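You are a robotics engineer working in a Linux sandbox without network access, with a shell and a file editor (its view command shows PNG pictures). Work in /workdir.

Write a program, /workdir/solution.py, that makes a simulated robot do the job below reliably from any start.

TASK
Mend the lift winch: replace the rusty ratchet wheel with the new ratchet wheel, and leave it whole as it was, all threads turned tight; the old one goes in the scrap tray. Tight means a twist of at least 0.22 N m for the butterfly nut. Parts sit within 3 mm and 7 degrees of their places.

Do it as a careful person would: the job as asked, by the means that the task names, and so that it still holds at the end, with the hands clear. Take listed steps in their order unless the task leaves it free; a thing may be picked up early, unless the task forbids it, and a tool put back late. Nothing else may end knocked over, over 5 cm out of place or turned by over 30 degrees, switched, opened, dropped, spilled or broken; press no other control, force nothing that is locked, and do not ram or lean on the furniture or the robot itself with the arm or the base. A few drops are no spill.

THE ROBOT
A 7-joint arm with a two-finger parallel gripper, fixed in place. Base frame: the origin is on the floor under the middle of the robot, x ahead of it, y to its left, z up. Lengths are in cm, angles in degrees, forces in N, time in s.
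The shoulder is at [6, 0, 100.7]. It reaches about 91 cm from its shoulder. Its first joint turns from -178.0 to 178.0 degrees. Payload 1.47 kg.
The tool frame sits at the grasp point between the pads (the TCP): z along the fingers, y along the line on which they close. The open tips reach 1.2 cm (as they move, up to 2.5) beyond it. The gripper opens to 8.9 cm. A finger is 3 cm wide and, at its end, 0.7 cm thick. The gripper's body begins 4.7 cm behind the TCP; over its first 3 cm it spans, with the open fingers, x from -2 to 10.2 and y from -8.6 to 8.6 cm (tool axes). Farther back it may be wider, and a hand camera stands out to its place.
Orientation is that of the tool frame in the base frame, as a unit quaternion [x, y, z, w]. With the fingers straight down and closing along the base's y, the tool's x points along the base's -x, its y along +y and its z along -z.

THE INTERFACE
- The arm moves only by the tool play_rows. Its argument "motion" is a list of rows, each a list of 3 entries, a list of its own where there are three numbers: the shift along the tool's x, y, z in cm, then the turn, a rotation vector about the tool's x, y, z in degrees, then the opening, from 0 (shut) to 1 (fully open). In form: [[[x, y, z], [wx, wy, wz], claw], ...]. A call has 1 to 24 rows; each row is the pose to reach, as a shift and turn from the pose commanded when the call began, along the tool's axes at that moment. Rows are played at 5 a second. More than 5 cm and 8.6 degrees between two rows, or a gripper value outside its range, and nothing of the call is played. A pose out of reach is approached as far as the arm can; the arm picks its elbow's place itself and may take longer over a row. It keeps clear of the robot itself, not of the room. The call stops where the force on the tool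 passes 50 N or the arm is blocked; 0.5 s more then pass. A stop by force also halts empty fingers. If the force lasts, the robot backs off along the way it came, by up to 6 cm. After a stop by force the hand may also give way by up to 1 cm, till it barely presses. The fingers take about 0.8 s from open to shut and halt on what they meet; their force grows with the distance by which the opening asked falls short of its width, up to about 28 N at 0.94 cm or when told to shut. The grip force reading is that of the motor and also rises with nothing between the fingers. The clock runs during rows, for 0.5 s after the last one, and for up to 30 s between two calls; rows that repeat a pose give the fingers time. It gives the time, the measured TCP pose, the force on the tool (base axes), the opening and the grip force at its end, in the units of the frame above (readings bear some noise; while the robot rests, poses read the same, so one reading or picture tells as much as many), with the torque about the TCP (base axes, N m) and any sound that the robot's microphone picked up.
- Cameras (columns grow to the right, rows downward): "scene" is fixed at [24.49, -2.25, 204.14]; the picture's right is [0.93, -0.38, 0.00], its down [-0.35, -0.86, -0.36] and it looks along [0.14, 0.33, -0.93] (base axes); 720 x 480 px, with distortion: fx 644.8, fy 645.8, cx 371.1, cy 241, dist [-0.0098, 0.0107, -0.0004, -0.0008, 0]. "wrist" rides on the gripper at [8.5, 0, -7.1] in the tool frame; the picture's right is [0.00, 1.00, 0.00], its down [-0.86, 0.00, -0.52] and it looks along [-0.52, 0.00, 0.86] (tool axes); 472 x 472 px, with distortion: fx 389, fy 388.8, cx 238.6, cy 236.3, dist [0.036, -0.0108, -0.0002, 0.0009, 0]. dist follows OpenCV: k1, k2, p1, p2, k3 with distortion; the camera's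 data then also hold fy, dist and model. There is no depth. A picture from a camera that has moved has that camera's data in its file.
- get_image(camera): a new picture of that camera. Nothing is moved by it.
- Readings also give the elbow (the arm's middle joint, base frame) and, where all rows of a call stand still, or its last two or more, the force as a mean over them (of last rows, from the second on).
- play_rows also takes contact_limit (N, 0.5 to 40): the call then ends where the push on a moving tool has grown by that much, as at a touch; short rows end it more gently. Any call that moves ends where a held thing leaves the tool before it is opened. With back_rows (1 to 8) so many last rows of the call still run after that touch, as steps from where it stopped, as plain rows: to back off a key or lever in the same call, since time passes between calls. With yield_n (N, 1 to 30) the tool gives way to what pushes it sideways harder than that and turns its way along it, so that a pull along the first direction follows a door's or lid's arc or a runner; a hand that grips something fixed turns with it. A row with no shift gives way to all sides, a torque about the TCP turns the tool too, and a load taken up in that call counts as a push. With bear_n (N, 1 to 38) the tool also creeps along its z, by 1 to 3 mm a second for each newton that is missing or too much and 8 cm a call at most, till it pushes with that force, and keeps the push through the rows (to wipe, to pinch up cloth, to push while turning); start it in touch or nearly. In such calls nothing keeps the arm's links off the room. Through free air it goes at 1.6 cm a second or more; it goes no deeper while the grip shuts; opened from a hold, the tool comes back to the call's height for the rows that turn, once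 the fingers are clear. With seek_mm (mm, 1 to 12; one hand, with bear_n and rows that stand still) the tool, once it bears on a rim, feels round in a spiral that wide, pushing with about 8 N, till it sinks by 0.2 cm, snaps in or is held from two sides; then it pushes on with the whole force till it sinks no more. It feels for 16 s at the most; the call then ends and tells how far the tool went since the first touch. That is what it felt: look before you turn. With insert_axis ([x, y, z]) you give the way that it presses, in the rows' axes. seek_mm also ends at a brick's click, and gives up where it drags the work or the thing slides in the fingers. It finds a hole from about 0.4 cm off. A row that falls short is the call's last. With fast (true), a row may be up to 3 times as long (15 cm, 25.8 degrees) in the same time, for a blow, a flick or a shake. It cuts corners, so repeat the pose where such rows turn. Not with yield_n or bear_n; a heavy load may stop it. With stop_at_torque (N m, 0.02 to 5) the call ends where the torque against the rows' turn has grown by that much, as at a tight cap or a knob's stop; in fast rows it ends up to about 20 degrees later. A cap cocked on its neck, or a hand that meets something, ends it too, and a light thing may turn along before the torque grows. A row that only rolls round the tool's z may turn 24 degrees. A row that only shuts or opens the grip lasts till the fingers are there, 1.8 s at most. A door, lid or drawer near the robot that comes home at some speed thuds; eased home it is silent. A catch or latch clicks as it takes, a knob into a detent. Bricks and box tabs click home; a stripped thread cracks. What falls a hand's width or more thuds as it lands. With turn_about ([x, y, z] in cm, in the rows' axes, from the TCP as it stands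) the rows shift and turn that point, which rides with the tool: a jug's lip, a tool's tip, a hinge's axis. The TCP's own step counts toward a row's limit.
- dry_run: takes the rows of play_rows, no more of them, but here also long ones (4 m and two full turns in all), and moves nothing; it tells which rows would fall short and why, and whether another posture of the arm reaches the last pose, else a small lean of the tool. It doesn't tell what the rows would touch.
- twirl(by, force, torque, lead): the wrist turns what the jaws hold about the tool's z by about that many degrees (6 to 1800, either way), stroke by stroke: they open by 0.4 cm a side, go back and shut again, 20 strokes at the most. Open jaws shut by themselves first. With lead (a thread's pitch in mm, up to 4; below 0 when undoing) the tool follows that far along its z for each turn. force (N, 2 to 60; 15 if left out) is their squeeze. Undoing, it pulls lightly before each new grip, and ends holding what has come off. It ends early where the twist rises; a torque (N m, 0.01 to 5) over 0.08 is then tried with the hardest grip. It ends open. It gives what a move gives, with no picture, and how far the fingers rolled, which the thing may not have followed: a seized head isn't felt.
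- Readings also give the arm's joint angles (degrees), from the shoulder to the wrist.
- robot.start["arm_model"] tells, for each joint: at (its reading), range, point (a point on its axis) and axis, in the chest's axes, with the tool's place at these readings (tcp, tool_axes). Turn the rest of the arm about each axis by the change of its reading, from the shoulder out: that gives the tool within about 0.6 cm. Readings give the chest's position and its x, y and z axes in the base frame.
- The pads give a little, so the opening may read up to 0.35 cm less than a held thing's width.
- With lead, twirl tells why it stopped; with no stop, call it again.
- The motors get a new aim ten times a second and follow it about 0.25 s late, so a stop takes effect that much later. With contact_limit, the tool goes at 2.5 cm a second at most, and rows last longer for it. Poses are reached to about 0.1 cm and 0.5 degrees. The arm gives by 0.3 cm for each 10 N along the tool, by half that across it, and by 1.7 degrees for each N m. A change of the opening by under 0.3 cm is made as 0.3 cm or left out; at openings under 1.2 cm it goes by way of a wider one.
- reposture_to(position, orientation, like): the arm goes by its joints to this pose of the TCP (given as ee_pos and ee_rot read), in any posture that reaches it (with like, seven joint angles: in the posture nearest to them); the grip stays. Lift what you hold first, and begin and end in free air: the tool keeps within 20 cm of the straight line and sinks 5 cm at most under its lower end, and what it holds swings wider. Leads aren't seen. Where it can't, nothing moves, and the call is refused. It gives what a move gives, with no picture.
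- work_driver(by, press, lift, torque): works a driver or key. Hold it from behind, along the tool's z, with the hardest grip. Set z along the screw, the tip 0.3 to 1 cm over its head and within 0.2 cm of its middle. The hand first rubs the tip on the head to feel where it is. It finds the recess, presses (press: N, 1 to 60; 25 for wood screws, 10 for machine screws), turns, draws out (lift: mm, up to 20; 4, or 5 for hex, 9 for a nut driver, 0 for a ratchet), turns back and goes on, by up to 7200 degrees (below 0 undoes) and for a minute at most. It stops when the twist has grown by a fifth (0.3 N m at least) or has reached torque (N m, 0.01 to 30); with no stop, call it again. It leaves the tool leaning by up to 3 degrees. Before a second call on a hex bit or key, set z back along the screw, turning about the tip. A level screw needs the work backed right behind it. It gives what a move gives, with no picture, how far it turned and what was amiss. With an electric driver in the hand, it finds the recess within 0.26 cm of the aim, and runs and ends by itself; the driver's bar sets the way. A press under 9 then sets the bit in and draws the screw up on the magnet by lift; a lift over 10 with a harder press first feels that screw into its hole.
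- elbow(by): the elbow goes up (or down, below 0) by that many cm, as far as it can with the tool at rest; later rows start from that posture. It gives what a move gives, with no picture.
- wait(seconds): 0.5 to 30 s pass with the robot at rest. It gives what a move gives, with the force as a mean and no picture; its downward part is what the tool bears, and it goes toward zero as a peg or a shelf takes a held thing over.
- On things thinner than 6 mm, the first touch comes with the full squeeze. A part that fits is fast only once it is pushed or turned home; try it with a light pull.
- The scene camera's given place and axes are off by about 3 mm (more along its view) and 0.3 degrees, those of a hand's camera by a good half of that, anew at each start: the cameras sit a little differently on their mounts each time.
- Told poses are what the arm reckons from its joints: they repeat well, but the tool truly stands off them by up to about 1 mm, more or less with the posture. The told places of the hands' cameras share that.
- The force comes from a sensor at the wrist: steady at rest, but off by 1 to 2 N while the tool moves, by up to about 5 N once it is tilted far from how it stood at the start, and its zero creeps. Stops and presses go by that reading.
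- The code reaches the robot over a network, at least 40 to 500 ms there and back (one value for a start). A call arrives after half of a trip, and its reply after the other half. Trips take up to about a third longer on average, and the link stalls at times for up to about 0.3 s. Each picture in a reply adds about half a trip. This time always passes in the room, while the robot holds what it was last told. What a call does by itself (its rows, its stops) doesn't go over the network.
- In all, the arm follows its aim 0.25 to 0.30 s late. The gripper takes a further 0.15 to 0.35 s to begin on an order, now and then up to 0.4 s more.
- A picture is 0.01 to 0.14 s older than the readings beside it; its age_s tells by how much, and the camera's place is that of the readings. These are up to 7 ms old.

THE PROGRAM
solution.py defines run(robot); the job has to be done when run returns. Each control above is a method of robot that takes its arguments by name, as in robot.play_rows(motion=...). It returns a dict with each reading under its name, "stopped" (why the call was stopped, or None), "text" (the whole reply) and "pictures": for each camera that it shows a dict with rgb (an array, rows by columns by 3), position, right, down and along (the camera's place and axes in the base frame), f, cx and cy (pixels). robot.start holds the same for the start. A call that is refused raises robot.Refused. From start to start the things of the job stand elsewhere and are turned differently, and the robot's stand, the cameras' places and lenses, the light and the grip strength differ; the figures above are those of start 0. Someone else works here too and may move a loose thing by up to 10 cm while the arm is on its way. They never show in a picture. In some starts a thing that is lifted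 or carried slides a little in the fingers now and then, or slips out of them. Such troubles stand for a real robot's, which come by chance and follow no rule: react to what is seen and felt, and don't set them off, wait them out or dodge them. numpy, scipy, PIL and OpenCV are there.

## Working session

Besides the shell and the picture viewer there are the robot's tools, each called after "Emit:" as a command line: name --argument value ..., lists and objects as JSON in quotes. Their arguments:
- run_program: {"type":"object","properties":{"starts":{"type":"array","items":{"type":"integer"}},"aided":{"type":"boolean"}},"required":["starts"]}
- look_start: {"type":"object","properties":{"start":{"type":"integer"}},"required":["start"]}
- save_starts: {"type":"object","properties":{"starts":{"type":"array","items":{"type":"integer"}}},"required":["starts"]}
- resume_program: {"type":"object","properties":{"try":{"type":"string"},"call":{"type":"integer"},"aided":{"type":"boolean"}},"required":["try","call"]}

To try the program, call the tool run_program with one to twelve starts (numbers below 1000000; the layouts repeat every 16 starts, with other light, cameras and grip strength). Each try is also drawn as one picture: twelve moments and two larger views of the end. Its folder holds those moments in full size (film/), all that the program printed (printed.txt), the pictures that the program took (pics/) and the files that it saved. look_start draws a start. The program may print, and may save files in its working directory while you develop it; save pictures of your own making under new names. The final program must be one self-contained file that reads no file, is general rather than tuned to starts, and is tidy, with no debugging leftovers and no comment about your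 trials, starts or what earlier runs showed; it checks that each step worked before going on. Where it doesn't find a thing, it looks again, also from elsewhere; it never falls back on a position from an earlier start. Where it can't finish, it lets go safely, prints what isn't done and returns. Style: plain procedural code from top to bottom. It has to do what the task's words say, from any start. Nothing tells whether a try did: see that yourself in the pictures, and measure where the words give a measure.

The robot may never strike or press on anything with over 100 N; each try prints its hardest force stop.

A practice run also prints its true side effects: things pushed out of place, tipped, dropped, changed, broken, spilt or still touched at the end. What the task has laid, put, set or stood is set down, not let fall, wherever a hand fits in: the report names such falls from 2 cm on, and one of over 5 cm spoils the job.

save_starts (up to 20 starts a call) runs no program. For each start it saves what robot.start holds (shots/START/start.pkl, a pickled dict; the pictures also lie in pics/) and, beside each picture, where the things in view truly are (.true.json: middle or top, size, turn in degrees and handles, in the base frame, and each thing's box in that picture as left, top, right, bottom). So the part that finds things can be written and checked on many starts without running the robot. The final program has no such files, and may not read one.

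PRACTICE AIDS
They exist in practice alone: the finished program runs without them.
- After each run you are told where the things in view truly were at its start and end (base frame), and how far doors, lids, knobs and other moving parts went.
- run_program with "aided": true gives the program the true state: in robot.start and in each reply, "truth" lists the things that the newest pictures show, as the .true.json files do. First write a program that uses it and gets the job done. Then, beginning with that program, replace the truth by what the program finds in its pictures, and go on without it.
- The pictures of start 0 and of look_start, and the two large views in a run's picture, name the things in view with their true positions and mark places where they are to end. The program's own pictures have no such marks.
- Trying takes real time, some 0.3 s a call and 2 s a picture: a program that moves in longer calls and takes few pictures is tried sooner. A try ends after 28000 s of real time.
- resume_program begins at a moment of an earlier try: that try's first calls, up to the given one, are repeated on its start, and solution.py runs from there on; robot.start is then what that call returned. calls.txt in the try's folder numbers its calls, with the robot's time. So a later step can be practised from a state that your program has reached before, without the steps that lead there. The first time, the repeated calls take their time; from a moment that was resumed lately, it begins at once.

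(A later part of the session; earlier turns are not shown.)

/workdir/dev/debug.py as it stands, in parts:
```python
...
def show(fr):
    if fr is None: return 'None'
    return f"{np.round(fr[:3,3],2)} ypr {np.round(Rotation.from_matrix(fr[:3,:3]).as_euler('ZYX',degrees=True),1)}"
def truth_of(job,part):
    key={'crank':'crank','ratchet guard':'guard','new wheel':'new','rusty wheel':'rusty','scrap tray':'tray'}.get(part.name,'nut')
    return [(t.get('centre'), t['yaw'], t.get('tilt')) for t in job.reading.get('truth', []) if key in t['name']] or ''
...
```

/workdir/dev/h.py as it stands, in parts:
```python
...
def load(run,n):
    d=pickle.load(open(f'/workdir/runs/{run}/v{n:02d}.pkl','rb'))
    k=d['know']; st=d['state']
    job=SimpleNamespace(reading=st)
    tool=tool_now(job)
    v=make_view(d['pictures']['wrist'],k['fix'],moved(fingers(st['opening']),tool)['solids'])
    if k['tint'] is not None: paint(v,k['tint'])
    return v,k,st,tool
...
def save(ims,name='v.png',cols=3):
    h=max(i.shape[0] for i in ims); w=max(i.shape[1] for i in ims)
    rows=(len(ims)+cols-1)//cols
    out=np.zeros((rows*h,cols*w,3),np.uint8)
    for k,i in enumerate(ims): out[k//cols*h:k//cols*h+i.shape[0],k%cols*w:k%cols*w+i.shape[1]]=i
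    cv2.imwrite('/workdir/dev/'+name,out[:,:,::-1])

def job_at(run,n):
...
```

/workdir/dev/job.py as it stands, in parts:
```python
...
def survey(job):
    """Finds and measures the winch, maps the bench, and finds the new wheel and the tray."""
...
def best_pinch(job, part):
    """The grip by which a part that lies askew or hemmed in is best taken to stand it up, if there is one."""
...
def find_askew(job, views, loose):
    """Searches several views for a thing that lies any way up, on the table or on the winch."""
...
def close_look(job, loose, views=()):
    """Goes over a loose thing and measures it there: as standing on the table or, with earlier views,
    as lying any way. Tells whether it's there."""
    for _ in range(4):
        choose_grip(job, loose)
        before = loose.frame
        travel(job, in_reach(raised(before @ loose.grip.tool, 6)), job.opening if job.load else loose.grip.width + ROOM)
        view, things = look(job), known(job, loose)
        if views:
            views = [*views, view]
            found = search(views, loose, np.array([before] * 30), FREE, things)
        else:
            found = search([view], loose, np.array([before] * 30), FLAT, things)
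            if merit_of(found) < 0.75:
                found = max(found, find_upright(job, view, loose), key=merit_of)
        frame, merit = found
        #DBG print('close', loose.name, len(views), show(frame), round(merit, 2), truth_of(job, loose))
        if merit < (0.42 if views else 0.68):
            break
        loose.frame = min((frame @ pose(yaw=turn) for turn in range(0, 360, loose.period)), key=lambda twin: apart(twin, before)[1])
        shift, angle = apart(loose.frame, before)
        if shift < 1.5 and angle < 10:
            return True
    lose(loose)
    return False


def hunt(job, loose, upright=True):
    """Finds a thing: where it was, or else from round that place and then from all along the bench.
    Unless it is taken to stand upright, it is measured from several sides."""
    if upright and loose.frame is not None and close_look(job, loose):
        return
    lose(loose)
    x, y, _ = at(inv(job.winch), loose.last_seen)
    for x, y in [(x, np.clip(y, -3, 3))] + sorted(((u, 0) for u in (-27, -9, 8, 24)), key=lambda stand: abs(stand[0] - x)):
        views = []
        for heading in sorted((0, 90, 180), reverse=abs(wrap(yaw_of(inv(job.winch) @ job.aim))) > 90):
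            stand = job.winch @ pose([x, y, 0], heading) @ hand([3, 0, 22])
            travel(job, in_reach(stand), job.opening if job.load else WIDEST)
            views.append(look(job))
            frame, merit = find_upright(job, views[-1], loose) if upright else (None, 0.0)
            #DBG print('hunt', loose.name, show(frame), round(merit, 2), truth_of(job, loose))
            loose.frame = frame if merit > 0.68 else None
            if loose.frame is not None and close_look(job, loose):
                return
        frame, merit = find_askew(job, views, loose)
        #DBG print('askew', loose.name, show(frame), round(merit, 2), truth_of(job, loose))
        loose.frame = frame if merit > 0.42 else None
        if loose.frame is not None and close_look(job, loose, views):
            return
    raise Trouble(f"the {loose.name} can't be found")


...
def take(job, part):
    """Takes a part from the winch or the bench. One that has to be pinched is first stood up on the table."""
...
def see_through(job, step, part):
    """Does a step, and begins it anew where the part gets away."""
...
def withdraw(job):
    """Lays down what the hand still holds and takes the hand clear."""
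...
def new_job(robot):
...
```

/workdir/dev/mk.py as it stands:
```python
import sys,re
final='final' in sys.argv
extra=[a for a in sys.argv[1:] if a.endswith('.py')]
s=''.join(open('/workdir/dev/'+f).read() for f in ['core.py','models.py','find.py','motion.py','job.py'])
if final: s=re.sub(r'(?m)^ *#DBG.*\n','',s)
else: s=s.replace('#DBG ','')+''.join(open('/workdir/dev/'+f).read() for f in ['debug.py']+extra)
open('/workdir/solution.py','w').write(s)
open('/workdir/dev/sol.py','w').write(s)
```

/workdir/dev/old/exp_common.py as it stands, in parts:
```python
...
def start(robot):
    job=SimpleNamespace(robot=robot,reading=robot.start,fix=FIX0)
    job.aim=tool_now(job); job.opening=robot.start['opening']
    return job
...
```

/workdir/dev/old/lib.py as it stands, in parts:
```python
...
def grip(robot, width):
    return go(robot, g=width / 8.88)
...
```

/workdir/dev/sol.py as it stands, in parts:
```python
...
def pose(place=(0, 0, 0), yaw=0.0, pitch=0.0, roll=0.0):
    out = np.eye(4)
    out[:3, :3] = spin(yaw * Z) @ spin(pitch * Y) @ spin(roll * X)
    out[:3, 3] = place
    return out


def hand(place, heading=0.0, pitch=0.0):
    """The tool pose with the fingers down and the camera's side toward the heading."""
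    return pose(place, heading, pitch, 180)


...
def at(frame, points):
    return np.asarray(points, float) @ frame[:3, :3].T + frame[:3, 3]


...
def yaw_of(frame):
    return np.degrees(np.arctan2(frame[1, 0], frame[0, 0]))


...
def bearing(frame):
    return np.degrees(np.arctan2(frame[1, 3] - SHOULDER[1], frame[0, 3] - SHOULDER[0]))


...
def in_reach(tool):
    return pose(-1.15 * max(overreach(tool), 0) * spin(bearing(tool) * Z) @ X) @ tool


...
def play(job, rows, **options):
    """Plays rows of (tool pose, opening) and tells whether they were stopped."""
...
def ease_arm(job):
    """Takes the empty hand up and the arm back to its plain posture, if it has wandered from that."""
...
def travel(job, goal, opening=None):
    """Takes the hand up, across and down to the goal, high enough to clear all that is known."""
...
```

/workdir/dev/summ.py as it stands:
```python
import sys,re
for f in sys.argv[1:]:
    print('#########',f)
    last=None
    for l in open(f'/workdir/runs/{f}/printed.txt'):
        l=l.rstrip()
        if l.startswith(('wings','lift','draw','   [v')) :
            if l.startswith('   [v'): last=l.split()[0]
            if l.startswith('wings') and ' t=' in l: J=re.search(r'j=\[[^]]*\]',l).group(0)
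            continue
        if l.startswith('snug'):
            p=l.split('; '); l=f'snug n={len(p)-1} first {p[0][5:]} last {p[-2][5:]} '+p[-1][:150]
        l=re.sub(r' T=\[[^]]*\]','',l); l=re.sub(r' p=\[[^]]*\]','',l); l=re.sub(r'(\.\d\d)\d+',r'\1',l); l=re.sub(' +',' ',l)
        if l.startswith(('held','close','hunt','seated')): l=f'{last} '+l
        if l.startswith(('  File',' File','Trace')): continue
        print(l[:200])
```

```bash
cd /workdir/dev && sed -i 's/if merit < (0.42 if views else 0.68):/if merit < (0.42 if views else 0.62):/; s/loose.frame = frame if merit > 0.68 else None/loose.frame = frame if merit > 0.62 else None/' job.py && cat > drop.py <<'E'

SEED=1
PLAN=[('crank_nut',4),('crank',3),('guard_nut',1),('guard',2),('rusty_wheel',2)]
def run(robot):
    job=new_job(robot)
    rng=np.random.default_rng(int(abs(sum(robot.start['ee_pos'])*1000+robot.start['pictures']['scene']['f']*10))+SEED)
    try:
        survey(job)
        for name,count in PLAN:
            part=getattr(job,name)
            print('=====',name,job.reading['time'])
            for k in range(count):
                try:
                    ease_arm(job)
                    take(job,part)
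                    over=rng.random()<0.4
                    xy=[rng.uniform(-7,7),rng.uniform(-2,6)] if over else [rng.choice([-1,1])*rng.uniform(11,17),rng.uniform(-3,4)]
                    if not over and xy[0]>0: xy[0]=rng.uniform(10,14)
                    z=(15.5 if over else rng.uniform(9,13))
                    pitch=0 if (over or rng.random()<0.3) else -rng.uniform(15,50)
                    heading=yaw_of(job.aim) if pitch==0 else bearing(job.aim)+rng.uniform(-60,60)
                    goal=in_reach(hand(at(job.winch,xy+[z]),heading,pitch)@pose(roll=rng.uniform(-35,35) if pitch else 0))
                    travel(job,goal)
                    print('DROP',name,k,np.round(xy+[z,pitch],1),job.reading['time'])
                    robot.play_rows(motion=[[[0,0,0],[0,0,0],min(1,(part.grip.width+2.5)/8.88)]]*3)
                    play(job,[(job.aim,0)])
                    print('not dropped?')
                except Lost as why:
                    print('Lost',why)
            see_through(job,remove,part)
            print('RECOVERED',name,job.reading['time'],truth_of(job,part))
    except (Trouble, robot.Refused) as why:
        traceback.print_exc(file=sys.stdout)
        print('Stopped',why)
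    withdraw(job)
E
python3 - <<'E'
s=open('/workdir/dev/summ.py').read()
s=s.replace("('held','close','hunt','seated')","('held','close','hunt','seated','askew')")
open('/workdir/dev/summ.py','w').write(s)
E
python3 mk.py && cat > t12.py <<'E'
from h import *
import time
run='011_start0'
job,_=job_at(run,14); nut=job.crank_nut; nut.frame=None
for ns in ([7,8,10],[7,8,9],[8,9,14,15]):
    vs=[load(run,n)[0] for n in ns]
    t=time.time(); f,m=find_askew(job,vs,nut); print(ns,show(f),m,time.time()-t)
save([over(v,[(nut.shape,f,(255,0,0))],1) for v in vs],cols=4)
nut.frame=f
t=time.time(); print(best_pinch(job,nut),time.time()-t)
nut.frame=pose(job.winch[:3,:3]@[0,-4,0])@f
t=time.time(); print(best_pinch(job,nut),time.time()-t)
job,_=job_at('012_start12',10); print(job.load and job.load.name)
E
python3 t12.py
```

```text
[7, 8, 10] [48.05 55.75 74.93] ypr [ 59.6 -24.9 -91.6] 0.7550066788327465 5.99736762046814
[7, 8, 9] [48.08 55.71 74.96] ypr [-120.8   16.9   90.3] 0.7512795921483842 4.966416358947754
[8, 9, 14, 15] [48.1  55.7  74.93] ypr [ 59.8 -17.2 -89.9] 0.8117785919130662 6.573678970336914
pinch crank's nut None inf
None 0.40925121307373047
pinch crank's nut ('[43.68 53.8  76.88] ypr [149.8  12.  180. ]', 3.66, np.float64(17.924308029876833)) 5.853751018346537
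namespace(tool=array([[-0.06,  0.96, -0.29,  0.58],
       [ 0.2 ,  0.3 ,  0.93, -1.86],
       [ 0.98, -0.  , -0.21,  1.87],
       [ 0.  ,  0.  ,  0.  ,  1.  ]]), width=3.66, plain=False) 0.31601476669311523Traceback (most recent call last):
  File "/workdir/dev/t12.py", line 13, in <module>
    job,_=job_at('012_start12',10); print(job.load and job.load.name)
          ~~~~~~^^^^^^^^^^^^^^^^^^
  File "/workdir/dev/h.py", line 25, in job_at
    v,k,st,tool=load(run,n)
                ~~~~^^^^^^^
  File "/workdir/dev/h.py", line 4, in load
    d=pickle.load(open(f'/workdir/runs/{run}/v{n:02d}.pkl','rb'))
                  ~~~~^^^^^^^^^^^^^^^^^^^^^^^^^^^^^^^^^^^^^^^^^^
FileNotFoundError: [Errno 2] No such file or directory: '/workdir/runs/012_start12/v10.pkl'
```

View /workdir/dev/v.png

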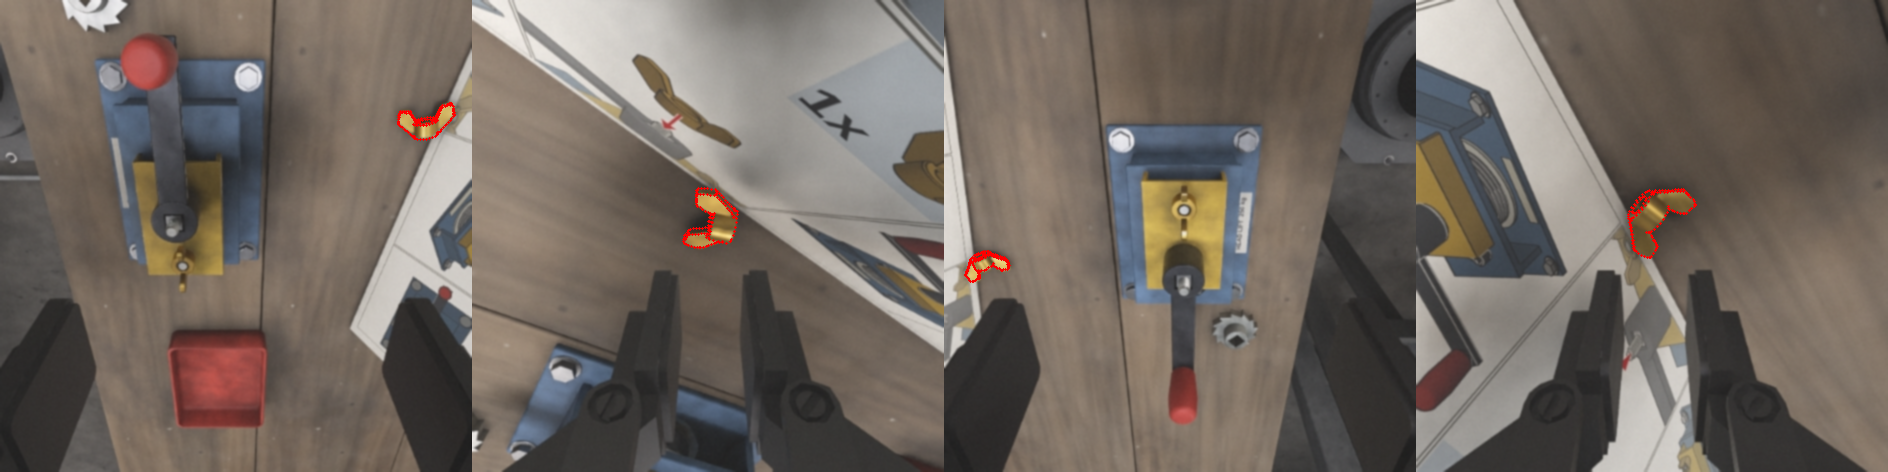

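```bash
cd /workdir/dev && python3 mk.py drop.py
```

```text
(no output)
```

Emit:
run_program --starts '[1,2,3,4,5,6,9,12]' --aided true

```text
start 1: the program ran to its end; ended at 207 s after 80 calls; force stops 0; side effects: lw nut1 on the floor; picture: runs/013_start1/film.png
truly, at the start (base frame, cm): new ratchet wheel middle [33.5, 52.5, 75.1], turned -9.0 degrees; ratchet guard middle [49.2, 35.6, 78.9], turned -45.0 degrees; winch crank middle [44.8, 40.1, 83.4], turned -45.0 degrees; butterfly nut middle [51.3, 33.5, 80.9], turned -45.0 degrees; butterfly nut middle [48.1, 36.8, 83.9], turned -45.0 degrees; scrap top [66.5, 21.2, 74.4], turned -45.0 degrees
truly, at the end (base frame, cm): new ratchet wheel middle [33.5, 52.5, 75.1], turned -9.0 degrees; ratchet guard middle [49.2, 35.6, 78.9], turned -45.0 degrees; winch crank middle [44.8, 40.1, 83.4], turned -45.0 degrees; butterfly nut middle [51.3, 33.5, 80.9], turned -45.0 degrees; butterfly nut middle [13.6, 33.6, 1.0], turned 159.0 degrees; scrap top [66.5, 21.2, 74.4], turned -45.0 degrees; leaflet middle [75.2, 41.9, 87.3], turned -36.0 degrees; scrap tray middle [66.5, 21.2, 75.4], turned -45.0 degrees
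 fingers
eased t=160.3 p=[42.26,40.6,98.09] yaw=131.1 F=[0.0,-0.3,0.0] T=[0.05,0.0,0.0] op=2.0 j=[46,14,2,97,-1,69,-82]
   [v07] t=161.9
hunt crank's nut [53.84 29.02 74.02] ypr [-122.2    0.     0. ] 0.53 [([51.3, 33.5, 80.9], -45.0, 0), ([13.6, 33.6, 1.0], 159.0, 0)]
   [v08] t=166.2
hunt crank's nut [51.67 28.6  74.02] ypr [-21.5   0.    0. ] 0.41 [([51.3, 33.5, 80.9], -45.0, 0), ([13.6, 33.6, 1.0], 159.0, 0)]
   [v09] t=170.6
hunt crank's nut None 0.0 [([51.3, 33.5, 80.9], -45.0, 0), ([13.6, 33.6, 1.0], 159.0, 0)]
askew crank's nut [47.53 40.19 80.22] ypr [123.3  68.8 165.8] 0.33 [([51.3, 33.5, 80.9], -45.0, 0), ([13.6, 33.6, 1.0], 159.0, 0)]
   [v10] t=175.3
hunt crank's nut None 0.0 [([51.3, 33.5, 80.9], -45.0, 0), ([13.6, 33.6, 1.0], 159.0, 0)]
   [v11] t=178.9
hunt crank's nut [49.56 28.19 74.02] ypr [-50.1   0.    0. ] 0.54 [([51.3, 33.5, 80.9], -45.0, 0), ([13.6, 33.6, 1.0], 159.0, 0)]
   [v12] t=183.1
hunt crank's nut [55.84 32.78 74.02] ypr [157.5   0.    0. ] 0.0 [([51.3, 33.5, 80.9], -45.0, 0), ([13.6, 33.6, 1.0], 159.0, 0)]
askew crank's nut [47.33 40.16 78.9 ] ypr [-147.3  -74.9  -86.3] 0.34 [([51.3, 33.5, 80.9], -45.0, 0), ([13.6, 33.6, 1.0], 159.0, 0)]
   [v13] t=189.2
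hunt crank's nut [53.09 32.05 74.02] ypr [127.2   0.    0. ] 0.56 [([51.3, 33.5, 80.9], -45.0, 0), ([13.6, 33.6, 1.0], 159.0, 0)]
   [v14] t=193.4
hunt crank's nut None 0.0 [([51.3, 33.5, 80.9], -45.0, 0), ([13.6, 33.6, 1.0], 159.0, 0)]
   [v15] t=197.0
hunt crank's nut [63.32 39.94 74.02] ypr [-30.2   0.    0. ] 0.19 [([51.3, 33.5, 80.9], -45.0, 0), ([13.6, 33.6, 1.0], 159.0, 0)]
askew crank's nut [53.41 34.78 78.63] ypr [  82.1  -39.4 -107. ] 0.49 [([51.3, 33.5, 80.9], -45.0, 0), ([13.6, 33.6, 1.0], 159.0, 0)]
pinch crank's nut None inf
Traceback (most recent call last):
  File "solution.py", line 1583, in run
    take(job,part)
    ~~~~^^^^^^^^^^
  File "solution.py", line 1447, in take
    hunt(job, part, upright)
    ~~~~^^^^^^^^^^^^^^^^^^^^
  File "solution.py", line 1088, in hunt
    if loose.frame is not None and close_look(job, loose, views):
                                   ~~~~~~~~~~^^^^^^^^^^^^^^^^^^^
  File "solution.py", line 1044, in close_look
    choose_grip(job, loose)
    ~~~~~~~~~~~^^^^^^^^^^^^
  File "solution.py", line 990, in choose_grip
    raise Trouble(f"the {part.name} lies where the fingers can't get at it")
<run_path>.Trouble: the crank's nut lies where the fingers can't get at it
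Stopped the crank's nut lies where the fingers can't get at it

start 2: the program ran to its end; ended at 370 s after 163 calls; force stops 0; side effects: none; picture: runs/013_start2/film.png
truly, at the start (base frame, cm): new ratchet wheel middle [26.8, 48.9, 75.1], turned -24.0 degrees; ratchet guard middle [38.6, 32.1, 78.9], turned -45.0 degrees; winch crank middle [34.2, 36.5, 83.4], turned -45.0 degrees; butterfly nut middle [40.7, 30.0, 80.9], turned -45.0 degrees; butterfly nut middle [37.5, 33.2, 83.9], turned -45.0 degrees; rusty ratchet wheel middle [37.5, 33.2, 79.1], turned -45.0 degrees; scrap top [55.9, 17.7, 74.4], turned -45.0 degrees
truly, at the end (base frame, cm): new ratchet wheel middle [26.8, 48.9, 75.1], turned -24.0 degrees; ratchet guard middle [38.6, 32.1, 78.9], turned -45.0 degrees; winch crank middle [34.2, 36.6, 83.4], turned -45.0 degrees; butterfly nut middle [40.7, 30.0, 80.9], turned -45.0 degrees; butterfly nut middle [49.4, 10.0, 74.7], turned -64.0 degrees; scrap top [55.9, 17.7, 74.4], turned -45.0 degrees; scrap tray middle [55.9, 17.7, 75.4], turned -45.0 degrees; leaflet middle [62.1, 52.8, 87.3], turned -41.0 degrees
[40.7, 30.0, 80.9], -45.0, 0), ([45.2, 17.0, 74.7], -66.0, 122)]
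draw crank's nut t=327.2 p=[46.31,17.93,76.64] yaw=24.0 F=[-1.2,1.2,4.3] T=[0.1,0.04,0.01] op=3.67 j=[150,-30,-125,130,-43,44,32]
   [v29] t=333.7
held crank's nut was [-2.13  0.05  1.39] ypr [-90.    3.9 -62.1] now [-2.2  -0.03  1.39] ypr [-90.9   3.9 -62.1] 0.67 [([40.7, 30.0, 80.9], -45.0, 0), ([44.5, 16.3, 81.1], -63.0, 59)]
still free 0 0
   !! 336.8 out of reach, approached as far as the arm can: row 7 (row 7: joint 5 at its end (1 is at the shoulder); short by 0.4 cm and 0.0 degrees)
lay crank's nut False 1.3404072661042221 [([40.7, 30.0, 80.9], -45.0, 0), ([44.6, 16.2, 76.6], -63.0, 59)]
   [v30] t=340.8
held crank's nut was [-2.21  0.05  1.39] ypr [-90.    3.9 -62.1] now [-2.22 -0.02  1.39] ypr [-91.1   3.9 -62.1] 0.7 [([40.7, 30.0, 80.9], -45.0, 0), ([48.5, 9.5, 81.2], -63.0, 59)]
still free 0 0
lay crank's nut True -0.009456155853527548 [([40.7, 30.0, 80.9], -45.0, 0), ([48.4, 9.5, 75.2], -63.0, 62)]
   [v31] t=352.0
close crank's nut 0 [48.99 10.19 74.05] ypr [109.7   0.    0. ] 0.36 [([40.7, 30.0, 80.9], -45.0, 0), ([49.4, 10.0, 74.7], -64.0, 122)]
   [v32] t=355.6
hunt crank's nut [34.15 40.97 74.05] ypr [-39.3   0.    0. ] 0.52 [([40.7, 30.0, 80.9], -45.0, 0), ([49.4, 10.0, 74.7], -64.0, 122)]
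   [v33] t=359.8
hunt crank's nut [49.16  9.82 74.05] ypr [-13.7   0.    0. ] 0.37 [([40.7, 30.0, 80.9], -45.0, 0), ([49.4, 10.0, 74.7], -64.0, 122)]
   [v34] t=363.8
hunt crank's nut [49.1  10.51 74.05] ypr [-90.   0.   0.] 0.41 [([40.7, 30.0, 80.9], -45.0, 0), ([49.4, 10.0, 74.7], -64.0, 122)]
askew crank's nut [48.54  9.73 75.27] ypr [115.9   0.  121.7] 0.83 [([40.7, 30.0, 80.9], -45.0, 0), ([49.4, 10.0, 74.7], -64.0, 122)]
pinch crank's nut None inf
Traceback (most recent call last):
  File "solution.py", line 1583, in run
    take(job,part)
    ~~~~^^^^^^^^^^
  File "solution.py", line 1447, in take
    hunt(job, part, upright)
    ~~~~^^^^^^^^^^^^^^^^^^^^
  File "solution.py", line 1088, in hunt
    if loose.frame is not None and close_look(job, loose, views):
                                   ~~~~~~~~~~^^^^^^^^^^^^^^^^^^^
  File "solution.py", line 1044, in close_look
    choose_grip(job, loose)
    ~~~~~~~~~~~^^^^^^^^^^^^
  File "solution.py", line 990, in choose_grip
    raise Trouble(f"the {part.name} lies where the fingers can't get at it")
<run_path>.Trouble: the crank's nut lies where the fingers can't get at it
Stopped the crank's nut lies where the fingers can't get at it

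start 3: the program ran to its end; ended at 266 s after 110 calls; force stops 0; side effects: none; picture: runs/013_start3/film.png
truly, at the start (base frame, cm): new ratchet wheel middle [23.0, 50.4, 75.1], turned 164.0 degrees; ratchet guard middle [38.6, 39.2, 78.9], turned -45.0 degrees; winch crank middle [34.2, 43.6, 83.4], turned -45.0 degrees; butterfly nut middle [40.7, 37.0, 80.9], turned -45.0 degrees; butterfly nut middle [37.5, 40.3, 83.9], turned -45.0 degrees; scrap top [55.9, 24.7, 74.4], turned -45.0 degrees; leaflet middle [62.9, 55.1, 87.3], turned -43.0 degrees
truly, at the end (base frame, cm): new ratchet wheel middle [23.0, 50.4, 75.1], turned 164.0 degrees; ratchet guard middle [38.6, 39.2, 78.9], turned -45.0 degrees; winch crank middle [34.2, 43.6, 83.4], turned -45.0 degrees; butterfly nut middle [40.7, 37.0, 80.9], turned -45.0 degrees; butterfly nut middle [13.3, 57.4, 74.7], turned -7.0 degrees; scrap top [55.9, 24.7, 74.4], turned -45.0 degrees
76.49] yaw=-109.0 F=[0.3,0.2,0.2] T=[-0.02,0.06,0.0] op=3.68 j=[34,49,52,104,-49,52,-142]
   [v17] t=241.5
held crank's nut was [-2.05 -0.    1.18] ypr [90.   0.1 56.8] now [-2.16  0.1   1.08] ypr [89.6  0.1 56.9] 0.55 [([40.7, 37.0, 80.9], -45.0, 0), ([13.1, 56.2, 81.2], -10.0, 59)]
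still free 0 0
lay crank's nut True -0.06785900346706342 [([40.7, 37.0, 80.9], -45.0, 0), ([13.2, 56.2, 75.2], -10.0, 63)]
   [v18] t=253.2
close crank's nut 0 [13.5  56.94 74.02] ypr [4.7 0.  0. ] 0.33 [([40.7, 37.0, 80.9], -45.0, 0), ([13.3, 57.4, 74.7], -7.0, 122)]
   !! 256.0 out of reach, approached as far as the arm can: row 2 (row 2: joint 6 at its end (1 is at the shoulder); short by 2.2 cm and 6.0 degrees)
   [v19] t=256.0
hunt crank's nut [14.34 57.34 74.02] ypr [5.8 0.  0. ] 0.33 [([40.7, 37.0, 80.9], -45.0, 0), ([13.3, 57.4, 74.7], -7.0, 122)]
   !! 257.7 out of reach, approached as far as the arm can: row 1 (row 1: joint 6 at its end (1 is at the shoulder); short by 1.0 cm and 6.0 degrees)
   [v20] t=257.7
hunt crank's nut [14.3  57.3  74.02] ypr [9.7 0.  0. ] 0.35 [([40.7, 37.0, 80.9], -45.0, 0), ([13.3, 57.4, 74.7], -7.0, 122)]
   !! 259.5 out of reach, approached as far as the arm can: row 1 (row 1: joint 6 at its end (1 is at the shoulder); short by 0.1 cm and 3.0 degrees)
   [v21] t=259.5
hunt crank's nut [13.5  56.93 74.02] ypr [-166.8    0.     0. ] 0.4 [([40.7, 37.0, 80.9], -45.0, 0), ([13.3, 57.4, 74.7], -7.0, 122)]
askew crank's nut [13.29 56.53 75.15] ypr [173.1  -1.3 124.8] 0.76 [([40.7, 37.0, 80.9], -45.0, 0), ([13.3, 57.4, 74.7], -7.0, 122)]
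pinch crank's nut None inf
Traceback (most recent call last):
  File "solution.py", line 1583, in run
    take(job,part)
    ~~~~^^^^^^^^^^
  File "solution.py", line 1447, in take
    hunt(job, part, upright)
    ~~~~^^^^^^^^^^^^^^^^^^^^
  File "solution.py", line 1088, in hunt
    if loose.frame is not None and close_look(job, loose, views):
                                   ~~~~~~~~~~^^^^^^^^^^^^^^^^^^^
  File "solution.py", line 1044, in close_look
    choose_grip(job, loose)
    ~~~~~~~~~~~^^^^^^^^^^^^
  File "solution.py", line 990, in choose_grip
    raise Trouble(f"the {part.name} lies where the fingers can't get at it")
<run_path>.Trouble: the crank's nut lies where the fingers can't get at it
Stopped the crank's nut lies where the fingers can't get at it
   !! 265.9 out of reach, approached as far as the arm can: row 1 (row 1: joint 6 at its end (1 is at the shoulder); short by 2.4 cm and 0.0 degrees)

start 4: the program ran to its end; ended at 193 s after 79 calls; force stops 0; side effects: none; picture: runs/013_start4/film.png
truly, at the start (base frame, cm): new ratchet wheel middle [41.9, 49.6, 75.1], turned -177.0 degrees; ratchet guard middle [45.7, 32.1, 78.9], turned -45.0 degrees; winch crank middle [41.3, 36.5, 83.4], turned -45.0 degrees; butterfly nut middle [47.8, 30.0, 80.9], turned -45.0 degrees; butterfly nut middle [44.6, 33.2, 83.9], turned -45.0 degrees; scrap top [62.9, 17.7, 74.4], turned -45.0 degrees
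truly, at the end (base frame, cm): new ratchet wheel middle [41.9, 49.6, 75.1], turned -177.0 degrees; ratchet guard middle [45.7, 32.1, 78.9], turned -45.0 degrees; winch crank middle [41.3, 36.6, 83.4], turned -45.0 degrees; butterfly nut middle [47.8, 30.0, 80.9], turned -45.0 degrees; butterfly nut middle [54.5, 44.7, 74.7], turned -21.0 degrees; scrap top [62.9, 17.7, 74.4], turned -45.0 degrees; leaflet middle [71.0, 43.7, 87.3], turned -48.0 degrees; scrap tray middle [62.9, 17.7, 75.4], turned -45.0 degrees
5.8 p=[44.55,33.22,87.05] yaw=-49.4 F=[-0.5,-0.3,-0.1] T=[-0.03,0.02,0.0] op=0.41 j=[40,14,1,116,0,50,90]
wings crank's nut 0.62 [44.56 33.21] t=122.8 p=[44.55,33.21,87.1] yaw=-49.5 F=[0.6,0.1,0.1] T=[0.02,0.04,0.0] op=0.41 j=[36,14,5,116,-1,50,91]
wings crank's nut 0.69 [44.55 33.21] t=129.7 p=[44.52,33.23,87.15] yaw=-49.2 F=[0.8,0.8,0.0] T=[0.03,-0.04,0.01] op=0.41 j=[36,14,5,116,-1,50,91]
wings crank's nut 0.75 [44.55 33.21] t=138.1 p=[44.55,33.23,87.25] yaw=-49.3 F=[0.9,0.5,-0.3] T=[0.04,0.01,0.0] op=0.41 j=[33,14,8,116,-2,50,92]
DROP crank_nut 0 [ 2.8 -0.4 15.5  0. ] 145.3
Lost the crank's nut slipped out of the fingers
   [v07] t=151.8
hunt crank's nut [53.6  25.86 73.99] ypr [11.  0.  0.] 0.9 [([47.8, 30.0, 80.9], -45.0, 0), ([53.8, 25.9, 75.0], 11.0, 0)]
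   [v08] t=156.6
close crank's nut 0 [53.75 25.92 73.99] ypr [10.5  0.   0. ] 0.88 [([47.8, 30.0, 80.9], -45.0, 0), ([53.8, 25.9, 75.0], 11.0, 0)]
draw crank's nut t=162.6 p=[53.72,25.94,77.67] yaw=10.6 F=[0.0,0.0,0.0] T=[-0.01,-0.01,0.01] op=0.41 j=[20,30,9,111,-7,40,23]
DROP crank_nut 1 [ 1.3  4.3 15.5  0. ] 168.5
Lost the crank's nut slipped out of the fingers
   [v09] t=175.4
hunt crank's nut [55.03 44.43 73.99] ypr [119.5   0.    0. ] 0.4 [([47.8, 30.0, 80.9], -45.0, 0), ([54.5, 44.7, 74.7], -21.0, 122)]
   [v10] t=179.4
hunt crank's nut [42.24 28.63 73.99] ypr [18.5  0.   0. ] 0.2 [([47.8, 30.0, 80.9], -45.0, 0), ([54.5, 44.7, 74.7], -21.0, 122)]
   [v11] t=183.6
hunt crank's nut [85.   23.23 73.99] ypr [-164.5    0.     0. ] 0.61 [([47.8, 30.0, 80.9], -45.0, 0), ([54.5, 44.7, 74.7], -21.0, 122)]
askew crank's nut [54.74 45.58 75.25] ypr [ 159.    -0.7 -123.7] 0.91 [([47.8, 30.0, 80.9], -45.0, 0), ([54.5, 44.7, 74.7], -21.0, 122)]
pinch crank's nut None inf
Traceback (most recent call last):
  File "solution.py", line 1583, in run
    take(job,part)
    ~~~~^^^^^^^^^^
  File "solution.py", line 1447, in take
    hunt(job, part, upright)
    ~~~~^^^^^^^^^^^^^^^^^^^^
  File "solution.py", line 1088, in hunt
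    if loose.frame is not None and close_look(job, loose, views):
                                   ~~~~~~~~~~^^^^^^^^^^^^^^^^^^^
  File "solution.py", line 1044, in close_look
    choose_grip(job, loose)
    ~~~~~~~~~~~^^^^^^^^^^^^
  File "solution.py", line 990, in choose_grip
    raise Trouble(f"the {part.name} lies where the fingers can't get at it")
<run_path>.Trouble: the crank's nut lies where the fingers can't get at it
Stopped the crank's nut lies where the fingers can't get at it

start 5: the program ran to its end; ended at 348 s after 151 calls; force stops 0; side effects: none; picture: runs/013_start5/film.png
truly, at the start (base frame, cm): new ratchet wheel middle [25.3, 40.5, 75.1], turned 78.0 degrees; ratchet guard middle [42.1, 28.6, 78.9], turned -45.0 degrees; winch crank middle [37.7, 33.0, 83.4], turned -45.0 degrees; butterfly nut middle [44.3, 26.4, 80.9], turned -45.0 degrees; butterfly nut middle [41.0, 29.7, 83.9], turned -45.0 degrees; scrap top [59.4, 14.1, 74.4], turned -45.0 degrees
truly, at the end (base frame, cm): new ratchet wheel middle [25.3, 40.5, 75.1], turned 78.0 degrees; ratchet guard middle [42.1, 28.6, 78.9], turned -45.0 degrees; winch crank middle [37.7, 33.0, 83.4], turned -45.0 degrees; butterfly nut middle [44.3, 26.4, 80.9], turned -45.0 degrees; butterfly nut middle [54.8, 37.2, 74.7], turned -85.0 degrees; scrap top [59.4, 14.1, 74.4], turned -45.0 degrees; leaflet middle [71.2, 36.1, 87.3], turned -48.0 degrees; scrap tray middle [59.4, 14.1, 75.4], turned -45.0 degrees
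7.5 p=[36.3,45.39,77.45] yaw=71.3 F=[0.5,0.2,0.7] T=[0.01,0.03,-0.03] op=1.73 j=[56,47,3,78,-8,78,-9]
   [v18] t=294.9
held crank's nut was [-0.23  0.    1.66] ypr [180.  -25.1  -0. ] now [-0.35 -0.01  1.66] ypr [179.4 -25.1  -0. ] 0.71 [([44.3, 26.4, 80.9], -45.0, 0), ([37.9, 59.6, 81.8], -119.0, 95)]
still free 0 0
lay crank's nut True -0.07265293996320565 [([44.3, 26.4, 80.9], -45.0, 0), ([37.9, 59.7, 75.9], -119.0, 96)]
   [v19] t=304.9
close crank's nut 0 [36.47 57.45 74.  ] ypr [-122.7    0.     0. ] 0.95 [([44.3, 26.4, 80.9], -45.0, 0), ([36.5, 57.4, 75.0], 58.0, 0)]
   [v20] t=308.2
close crank's nut 0 [36.48 57.45 74.  ] ypr [-122.8    0.     0. ] 0.87 [([44.3, 26.4, 80.9], -45.0, 0), ([36.5, 57.4, 75.0], 58.0, 0)]
draw crank's nut t=314.7 p=[36.51,57.46,77.65] yaw=57.1 F=[0.4,0.6,1.2] T=[-0.08,0.04,-0.01] op=0.41 j=[68,48,-8,78,8,54,1]
DROP crank_nut 3 [ 4.4  4.7 15.5  0. ] 322.2
Lost the crank's nut slipped out of the fingers
   [v21] t=330.1
hunt crank's nut [86.23 14.95 74.  ] ypr [10.9  0.   0. ] 0.54 [([44.3, 26.4, 80.9], -45.0, 0), ([54.8, 37.2, 74.7], -85.0, 122)]
   [v22] t=334.3
hunt crank's nut [54.83 35.99 74.  ] ypr [172.1   0.    0. ] 0.08 [([44.3, 26.4, 80.9], -45.0, 0), ([54.8, 37.2, 74.7], -85.0, 122)]
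   [v23] t=338.5
hunt crank's nut [55.41 37.1  74.  ] ypr [-111.9    0.     0. ] 0.55 [([44.3, 26.4, 80.9], -45.0, 0), ([54.8, 37.2, 74.7], -85.0, 122)]
askew crank's nut [55.82 37.35 75.25] ypr [  95.3   -0.2 -121.1] 0.94 [([44.3, 26.4, 80.9], -45.0, 0), ([54.8, 37.2, 74.7], -85.0, 122)]
pinch crank's nut None inf
Traceback (most recent call last):
  File "solution.py", line 1598, in run
    see_through(job,remove,part)
    ~~~~~~~~~~~^^^^^^^^^^^^^^^^^
  File "solution.py", line 1488, in see_through
    return step(job, part)
  File "solution.py", line 1466, in remove
    take(job, part)
    ~~~~^^^^^^^^^^^
  File "solution.py", line 1447, in take
    hunt(job, part, upright)
    ~~~~^^^^^^^^^^^^^^^^^^^^
  File "solution.py", line 1088, in hunt
    if loose.frame is not None and close_look(job, loose, views):
                                   ~~~~~~~~~~^^^^^^^^^^^^^^^^^^^
  File "solution.py", line 1044, in close_look
    choose_grip(job, loose)
    ~~~~~~~~~~~^^^^^^^^^^^^
  File "solution.py", line 990, in choose_grip
    raise Trouble(f"the {part.name} lies where the fingers can't get at it")
<run_path>.Trouble: the crank's nut lies where the fingers can't get at it
Stopped the crank's nut lies where the fingers can't get at it

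start 6: the program ran to its end; ended at 818 s after 374 calls; force stops 0; side effects: none; picture: runs/013_start6/film.png
truly, at the start (base frame, cm): new ratchet wheel middle [66.3, -17.6, 75.1], turned -78.0 degrees; ratchet guard middle [35.6, -35.1, 78.9], turned -135.0 degrees; winch crank middle [40.1, -30.6, 83.4], turned -135.0 degrees; butterfly nut middle [33.5, -37.2, 80.9], turned -135.0 degrees; butterfly nut middle [36.8, -33.9, 83.9], turned -135.0 degrees; scrap top [21.2, -52.3, 74.4], turned -135.0 degrees; scrap tray middle [21.2, -52.3, 75.4], turned -135.0 degrees
truly, at the end (base frame, cm): new ratchet wheel middle [66.3, -17.6, 75.1], turned -78.0 degrees; ratchet guard middle [35.6, -35.1, 78.9], turned -135.0 degrees; winch crank middle [56.2, -38.5, 76.5], turned 141.0 degrees; butterfly nut middle [44.5, -27.5, 75.3], turned -77.0 degrees; butterfly nut middle [51.3, -18.6, 75.0], turned 62.0 degrees; rusty ratchet wheel middle [36.8, -33.9, 79.1], turned -135.0 degrees; scrap top [21.2, -52.3, 74.4], turned -135.0 degrees
 ] t=749.3 p=[33.55,-37.16,84.14] yaw=-143.8 F=[1.5,-2.3,-1.1] T=[-0.01,-0.04,-0.01] op=0.41 j=[-62,9,9,128,-2,43,92]
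wings guard's nut 0.56 [ 33.52 -37.2 ] t=756.5 p=[33.51,-37.21,84.19] yaw=-143.7 F=[0.6,-2.5,-0.8] T=[-0.01,-0.07,-0.01] op=0.41 j=[-64,9,10,128,-2,43,92]
wings guard's nut 0.62 [ 33.52 -37.19] t=763.5 p=[33.51,-37.16,84.26] yaw=-143.8 F=[1.3,-2.4,-0.8] T=[-0.01,-0.04,0.0] op=0.41 j=[-69,9,16,128,-4,43,93]
wings guard's nut 0.68 [ 33.51 -37.19] t=770.5 p=[33.51,-37.21,84.34] yaw=-143.6 F=[1.2,-2.2,-0.6] T=[-0.03,-0.05,-0.01] op=0.41 j=[-74,9,20,128,-4,43,93]
wings guard's nut 0.75 [ 33.51 -37.19] t=778.6 p=[33.52,-37.19,84.44] yaw=-143.8 F=[0.9,-1.6,-1.3] T=[-0.02,-0.05,-0.02] op=0.41 j=[-76,9,22,128,-5,43,94]
DROP guard_nut 0 [-11.5  -0.5   9.1 -46.2] 791.4
Lost the guard's nut slipped out of the fingers
eased t=800.0 p=[44.55,-25.47,98.11] yaw=-80.4 F=[0.3,-1.8,-0.8] T=[0.09,0.06,-0.04] op=2.01 j=[-66,-14,47,136,-48,49,96]
   [v52] t=803.6
hunt guard's nut [ 44.28 -27.84  74.04] ypr [101.8   0.    0. ] 0.36 [([44.5, -27.5, 75.3], -77.0, 46), ([51.3, -18.6, 75.0], 62.0, 0)]
   [v53] t=807.3
hunt guard's nut [ 44.32 -27.63  74.04] ypr [81.  0.  0.] 0.33 [([44.5, -27.5, 75.3], -77.0, 46), ([51.3, -18.6, 75.0], 62.0, 0)]
   [v54] t=811.1
hunt guard's nut [ 29.48 -38.3   74.04] ypr [84.  0.  0.] 0.0 [([44.5, -27.5, 75.3], -77.0, 46), ([51.3, -18.6, 75.0], 62.0, 0)]
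askew guard's nut [ 44.37 -28.31  74.54] ypr [-76.9 -44.9 -11.2] 0.77 [([44.5, -27.5, 75.3], -77.0, 46), ([51.3, -18.6, 75.0], 62.0, 0)]
pinch guard's nut None inf
Traceback (most recent call last):
  File "solution.py", line 1598, in run
    see_through(job,remove,part)
    ~~~~~~~~~~~^^^^^^^^^^^^^^^^^
  File "solution.py", line 1488, in see_through
    return step(job, part)
  File "solution.py", line 1466, in remove
    take(job, part)
    ~~~~^^^^^^^^^^^
  File "solution.py", line 1447, in take
    hunt(job, part, upright)
    ~~~~^^^^^^^^^^^^^^^^^^^^
  File "solution.py", line 1088, in hunt
    if loose.frame is not None and close_look(job, loose, views):
                                   ~~~~~~~~~~^^^^^^^^^^^^^^^^^^^
  File "solution.py", line 1044, in close_look
    choose_grip(job, loose)
    ~~~~~~~~~~~^^^^^^^^^^^^
  File "solution.py", line 990, in choose_grip
    raise Trouble(f"the {part.name} lies where the fingers can't get at it")
<run_path>.Trouble: the guard's nut lies where the fingers can't get at it
Stopped the guard's nut lies where the fingers can't get at it

start 9: the program ran to its end; ended at 193 s after 65 calls; force stops 0; side effects: lw nut1 on the floor; picture: runs/013_start9/film.png
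truly, at the start (base frame, cm): new ratchet wheel middle [52.4, 44.2, 75.1], turned 89.0 degrees; ratchet guard middle [42.2, 42.7, 78.9], turned -45.0 degrees; winch crank middle [37.7, 47.1, 83.4], turned -45.0 degrees; butterfly nut middle [44.3, 40.6, 80.9], turned -45.0 degrees; butterfly nut middle [41.0, 43.8, 83.9], turned -45.0 degrees; scrap top [59.4, 28.3, 74.4], turned -45.0 degrees
truly, at the end (base frame, cm): new ratchet wheel middle [52.4, 44.2, 75.1], turned 89.0 degrees; ratchet guard middle [42.2, 42.7, 78.9], turned -45.0 degrees; winch crank middle [37.7, 47.2, 83.4], turned -45.0 degrees; butterfly nut middle [44.3, 40.6, 80.9], turned -45.0 degrees; butterfly nut middle [20.4, 32.9, 0.8], turned 51.0 degrees; scrap top [59.4, 28.3, 74.4], turned -45.0 degrees; leaflet middle [57.9, 66.3, 87.3], turned -38.0 degrees; scrap tray middle [59.4, 28.3, 75.4], turned -45.0 degrees
9,86.86] yaw=-38.3 F=[1.1,2.0,0.0] T=[0.02,-0.07,0.0] op=0.4 j=[45,23,7,104,-3,53,92]
wings crank's nut 0.38 [41.04 43.79] t=112.8 p=[41.06,43.8,86.94] yaw=-38.5 F=[0.7,1.0,-0.1] T=[0.02,-0.02,-0.01] op=0.4 j=[44,23,8,103,-4,54,92]
wings crank's nut 0.44 [41.04 43.8 ] t=120.9 p=[41.07,43.77,87.07] yaw=-38.4 F=[1.2,1.7,-0.1] T=[0.04,-0.04,0.01] op=0.4 j=[44,23,8,103,-4,54,92]
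wings crank's nut 0.5 [41.04 43.8 ] t=129.3 p=[41.05,43.82,87.08] yaw=-38.3 F=[0.7,1.0,0.1] T=[0.02,-0.03,0.0] op=0.4 j=[43,23,9,103,-4,54,92]
wings crank's nut 0.56 [41.05 43.81] t=137.4 p=[41.06,43.8,87.12] yaw=-38.6 F=[0.2,0.8,0.0] T=[-0.01,-0.02,0.0] op=0.4 j=[43,23,9,103,-4,54,93]
wings crank's nut 0.63 [41.06 43.8 ] t=145.4 p=[41.09,43.78,87.14] yaw=-38.6 F=[0.8,1.3,0.0] T=[0.03,-0.04,0.0] op=0.4 j=[43,23,10,103,-5,54,93]
wings crank's nut 0.69 [41.07 43.8 ] t=153.3 p=[41.08,43.79,87.26] yaw=-38.3 F=[0.4,0.6,0.0] T=[0.0,0.0,-0.02] op=0.4 j=[41,23,12,103,-6,54,93]
DROP crank_nut 0 [-4.4 -1.3 15.5  0. ] 162.5
Lost the crank's nut slipped out of the fingers
eased t=172.3 p=[37.1,45.96,98.03] yaw=141.6 F=[0.0,0.0,-0.1] T=[0.01,0.0,0.0] op=2.01 j=[54,16,2,94,-1,70,-85]
   [v07] t=174.4
hunt crank's nut [48.81 39.   74.04] ypr [-163.7    0.     0. ] 0.51 [([44.3, 40.6, 80.9], -45.0, 0), ([20.4, 32.9, 0.8], 51.0, 90)]
   [v08] t=179.4
hunt crank's nut [43.84 35.95 74.04] ypr [-1.1  0.   0. ] 0.46 [([44.3, 40.6, 80.9], -45.0, 0), ([20.4, 32.9, 0.8], 51.0, 90)]
   [v09] t=184.9
hunt crank's nut [47.07 64.98 74.04] ypr [65.  0.  0.] 0.0 [([44.3, 40.6, 80.9], -45.0, 0), ([20.4, 32.9, 0.8], 51.0, 90)]
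askew crank's nut [43.24 45.14 79.5 ] ypr [-19.4 -14.  159.6] 0.44 [([44.3, 40.6, 80.9], -45.0, 0), ([20.4, 32.9, 0.8], 51.0, 90)]
pinch crank's nut None inf
Traceback (most recent call last):
  File "solution.py", line 1583, in run
    take(job,part)
    ~~~~^^^^^^^^^^
  File "solution.py", line 1447, in take
    hunt(job, part, upright)
    ~~~~^^^^^^^^^^^^^^^^^^^^
  File "solution.py", line 1088, in hunt
    if loose.frame is not None and close_look(job, loose, views):
                                   ~~~~~~~~~~^^^^^^^^^^^^^^^^^^^
  File "solution.py", line 1044, in close_look
    choose_grip(job, loose)
    ~~~~~~~~~~~^^^^^^^^^^^^
  File "solution.py", line 990, in choose_grip
    raise Trouble(f"the {part.name} lies where the fingers can't get at it")
<run_path>.Trouble: the crank's nut lies where the fingers can't get at it
Stopped the crank's nut lies where the fingers can't get at it

start 12: the program ran to its end; ended at 156 s after 61 calls; force stops 1, the hardest at 59 N; side effects: none; picture: runs/013_start12/film.png
truly, at the start (base frame, cm): new ratchet wheel middle [29.7, 61.1, 75.1], turned -81.0 degrees; ratchet guard middle [49.2, 49.8, 78.9], turned -45.0 degrees; winch crank middle [44.8, 54.2, 83.4], turned -45.0 degrees; butterfly nut middle [51.3, 47.6, 80.9], turned -45.0 degrees; butterfly nut middle [48.1, 50.9, 83.9], turned -45.0 degrees; scrap top [66.5, 35.3, 74.4], turned -45.0 degrees
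truly, at the end (base frame, cm): new ratchet wheel middle [29.7, 61.1, 75.1], turned -81.0 degrees; ratchet guard middle [49.2, 49.8, 78.9], turned -45.0 degrees; winch crank middle [44.8, 54.2, 83.4], turned -45.0 degrees; butterfly nut middle [51.3, 47.6, 80.9], turned -45.0 degrees; butterfly nut middle [25.0, 68.7, 75.0], turned 174.0 degrees; scrap top [66.5, 35.3, 74.4], turned -45.0 degrees
] yaw=-39.6 F=[0.1,-0.3,0.6] T=[0.07,-0.02,-0.02] op=0.39 j=[68,47,-28,70,22,68,79]
wings crank's nut 0.31 [48.09 50.89] t=83.0 p=[48.07,50.91,86.82] yaw=-39.5 F=[0.0,0.4,0.3] T=[0.03,-0.07,-0.02] op=0.39 j=[67,47,-27,70,21,68,79]
wings crank's nut 0.38 [48.08 50.9 ] t=89.8 p=[48.1,50.88,86.93] yaw=-39.6 F=[0.4,0.5,0.5] T=[0.08,-0.1,-0.01] op=0.39 j=[67,46,-27,70,21,68,80]
wings crank's nut 0.44 [48.09 50.89] t=96.6 p=[48.14,50.87,87.01] yaw=-39.8 F=[1.4,-0.9,0.5] T=[-0.02,0.01,-0.02] op=0.39 j=[67,46,-26,69,20,69,80]
wings crank's nut 0.5 [48.09 50.9 ] t=103.3 p=[48.07,50.92,86.97] yaw=-39.6 F=[0.8,0.9,0.4] T=[0.04,-0.07,-0.01] op=0.39 j=[68,46,-27,70,21,68,80]
wings crank's nut 0.56 [48.09 50.9 ] t=110.1 p=[48.06,50.93,87.09] yaw=-39.6 F=[-0.4,-0.2,0.6] T=[0.01,-0.05,-0.02] op=0.39 j=[67,46,-27,70,21,69,80]
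wings crank's nut 0.63 [48.1 50.9] t=117.0 p=[48.1,50.9,87.16] yaw=-39.6 F=[-0.4,-0.5,0.4] T=[0.06,-0.06,0.0] op=0.39 j=[67,46,-26,70,20,68,80]
wings crank's nut 0.69 [48.1 50.9] t=123.8 p=[48.07,50.91,87.18] yaw=-39.9 F=[0.6,0.8,0.2] T=[0.09,-0.05,-0.03] op=0.39 j=[66,46,-26,70,20,68,80]
   !! 138.3 stops so far: 1, the hardest at 59 N
   !! 138.3 stopped in row 11: the force on the tool passed its limit at 59 N (the readings are from after the stop); the commanded pose is now the measured one
   !! 139.5 stops so far: 1, the hardest at 59 N
Traceback (most recent call last):
  File "solution.py", line 1591, in run
    travel(job,goal)
    ~~~~~~^^^^^^^^^^
  File "solution.py", line 749, in travel
    glide(job, way(job, job.aim, end, step) + down, opening)
    ~~~~~^^^^^^^^^^^^^^^^^^^^^^^^^^^^^^^^^^^^^^^^^^^^^^^^^^^
  File "solution.py", line 669, in glide
    raise Trouble('the arm was stopped on its way')
<run_path>.Trouble: the arm was stopped on its way
Stopped the arm was stopped on its way
   !! 141.0 stops so far: 1, the hardest at 59 N
   !! 145.2 stops so far: 1, the hardest at 59 N
   [v07] t=145.2
held crank's nut was [-0.   -0.    3.69] ypr [   0.    0. -180.] now [-0.07  0.11  3.69] ypr [  0.1   0.  180. ] 0.77 [([51.3, 47.6, 80.9], -45.0, 0), ([24.9, 68.6, 81.1], 174.0, 0)]
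still free 87 0
   !! 146.9 stops so far: 1, the hardest at 59 N
   !! 150.2 stops so far: 1, the hardest at 59 N
lay crank's nut True -0.11705149459687902 [([51.3, 47.6, 80.9], -45.0, 0), ([25.0, 68.7, 75.0], 174.0, 0)]
   !! 152.2 stops so far: 1, the hardest at 59 N
   !! 153.4 stops so far: 1, the hardest at 59 N
   !! 156.0 stops so far: 1, the hardest at 59 N
```

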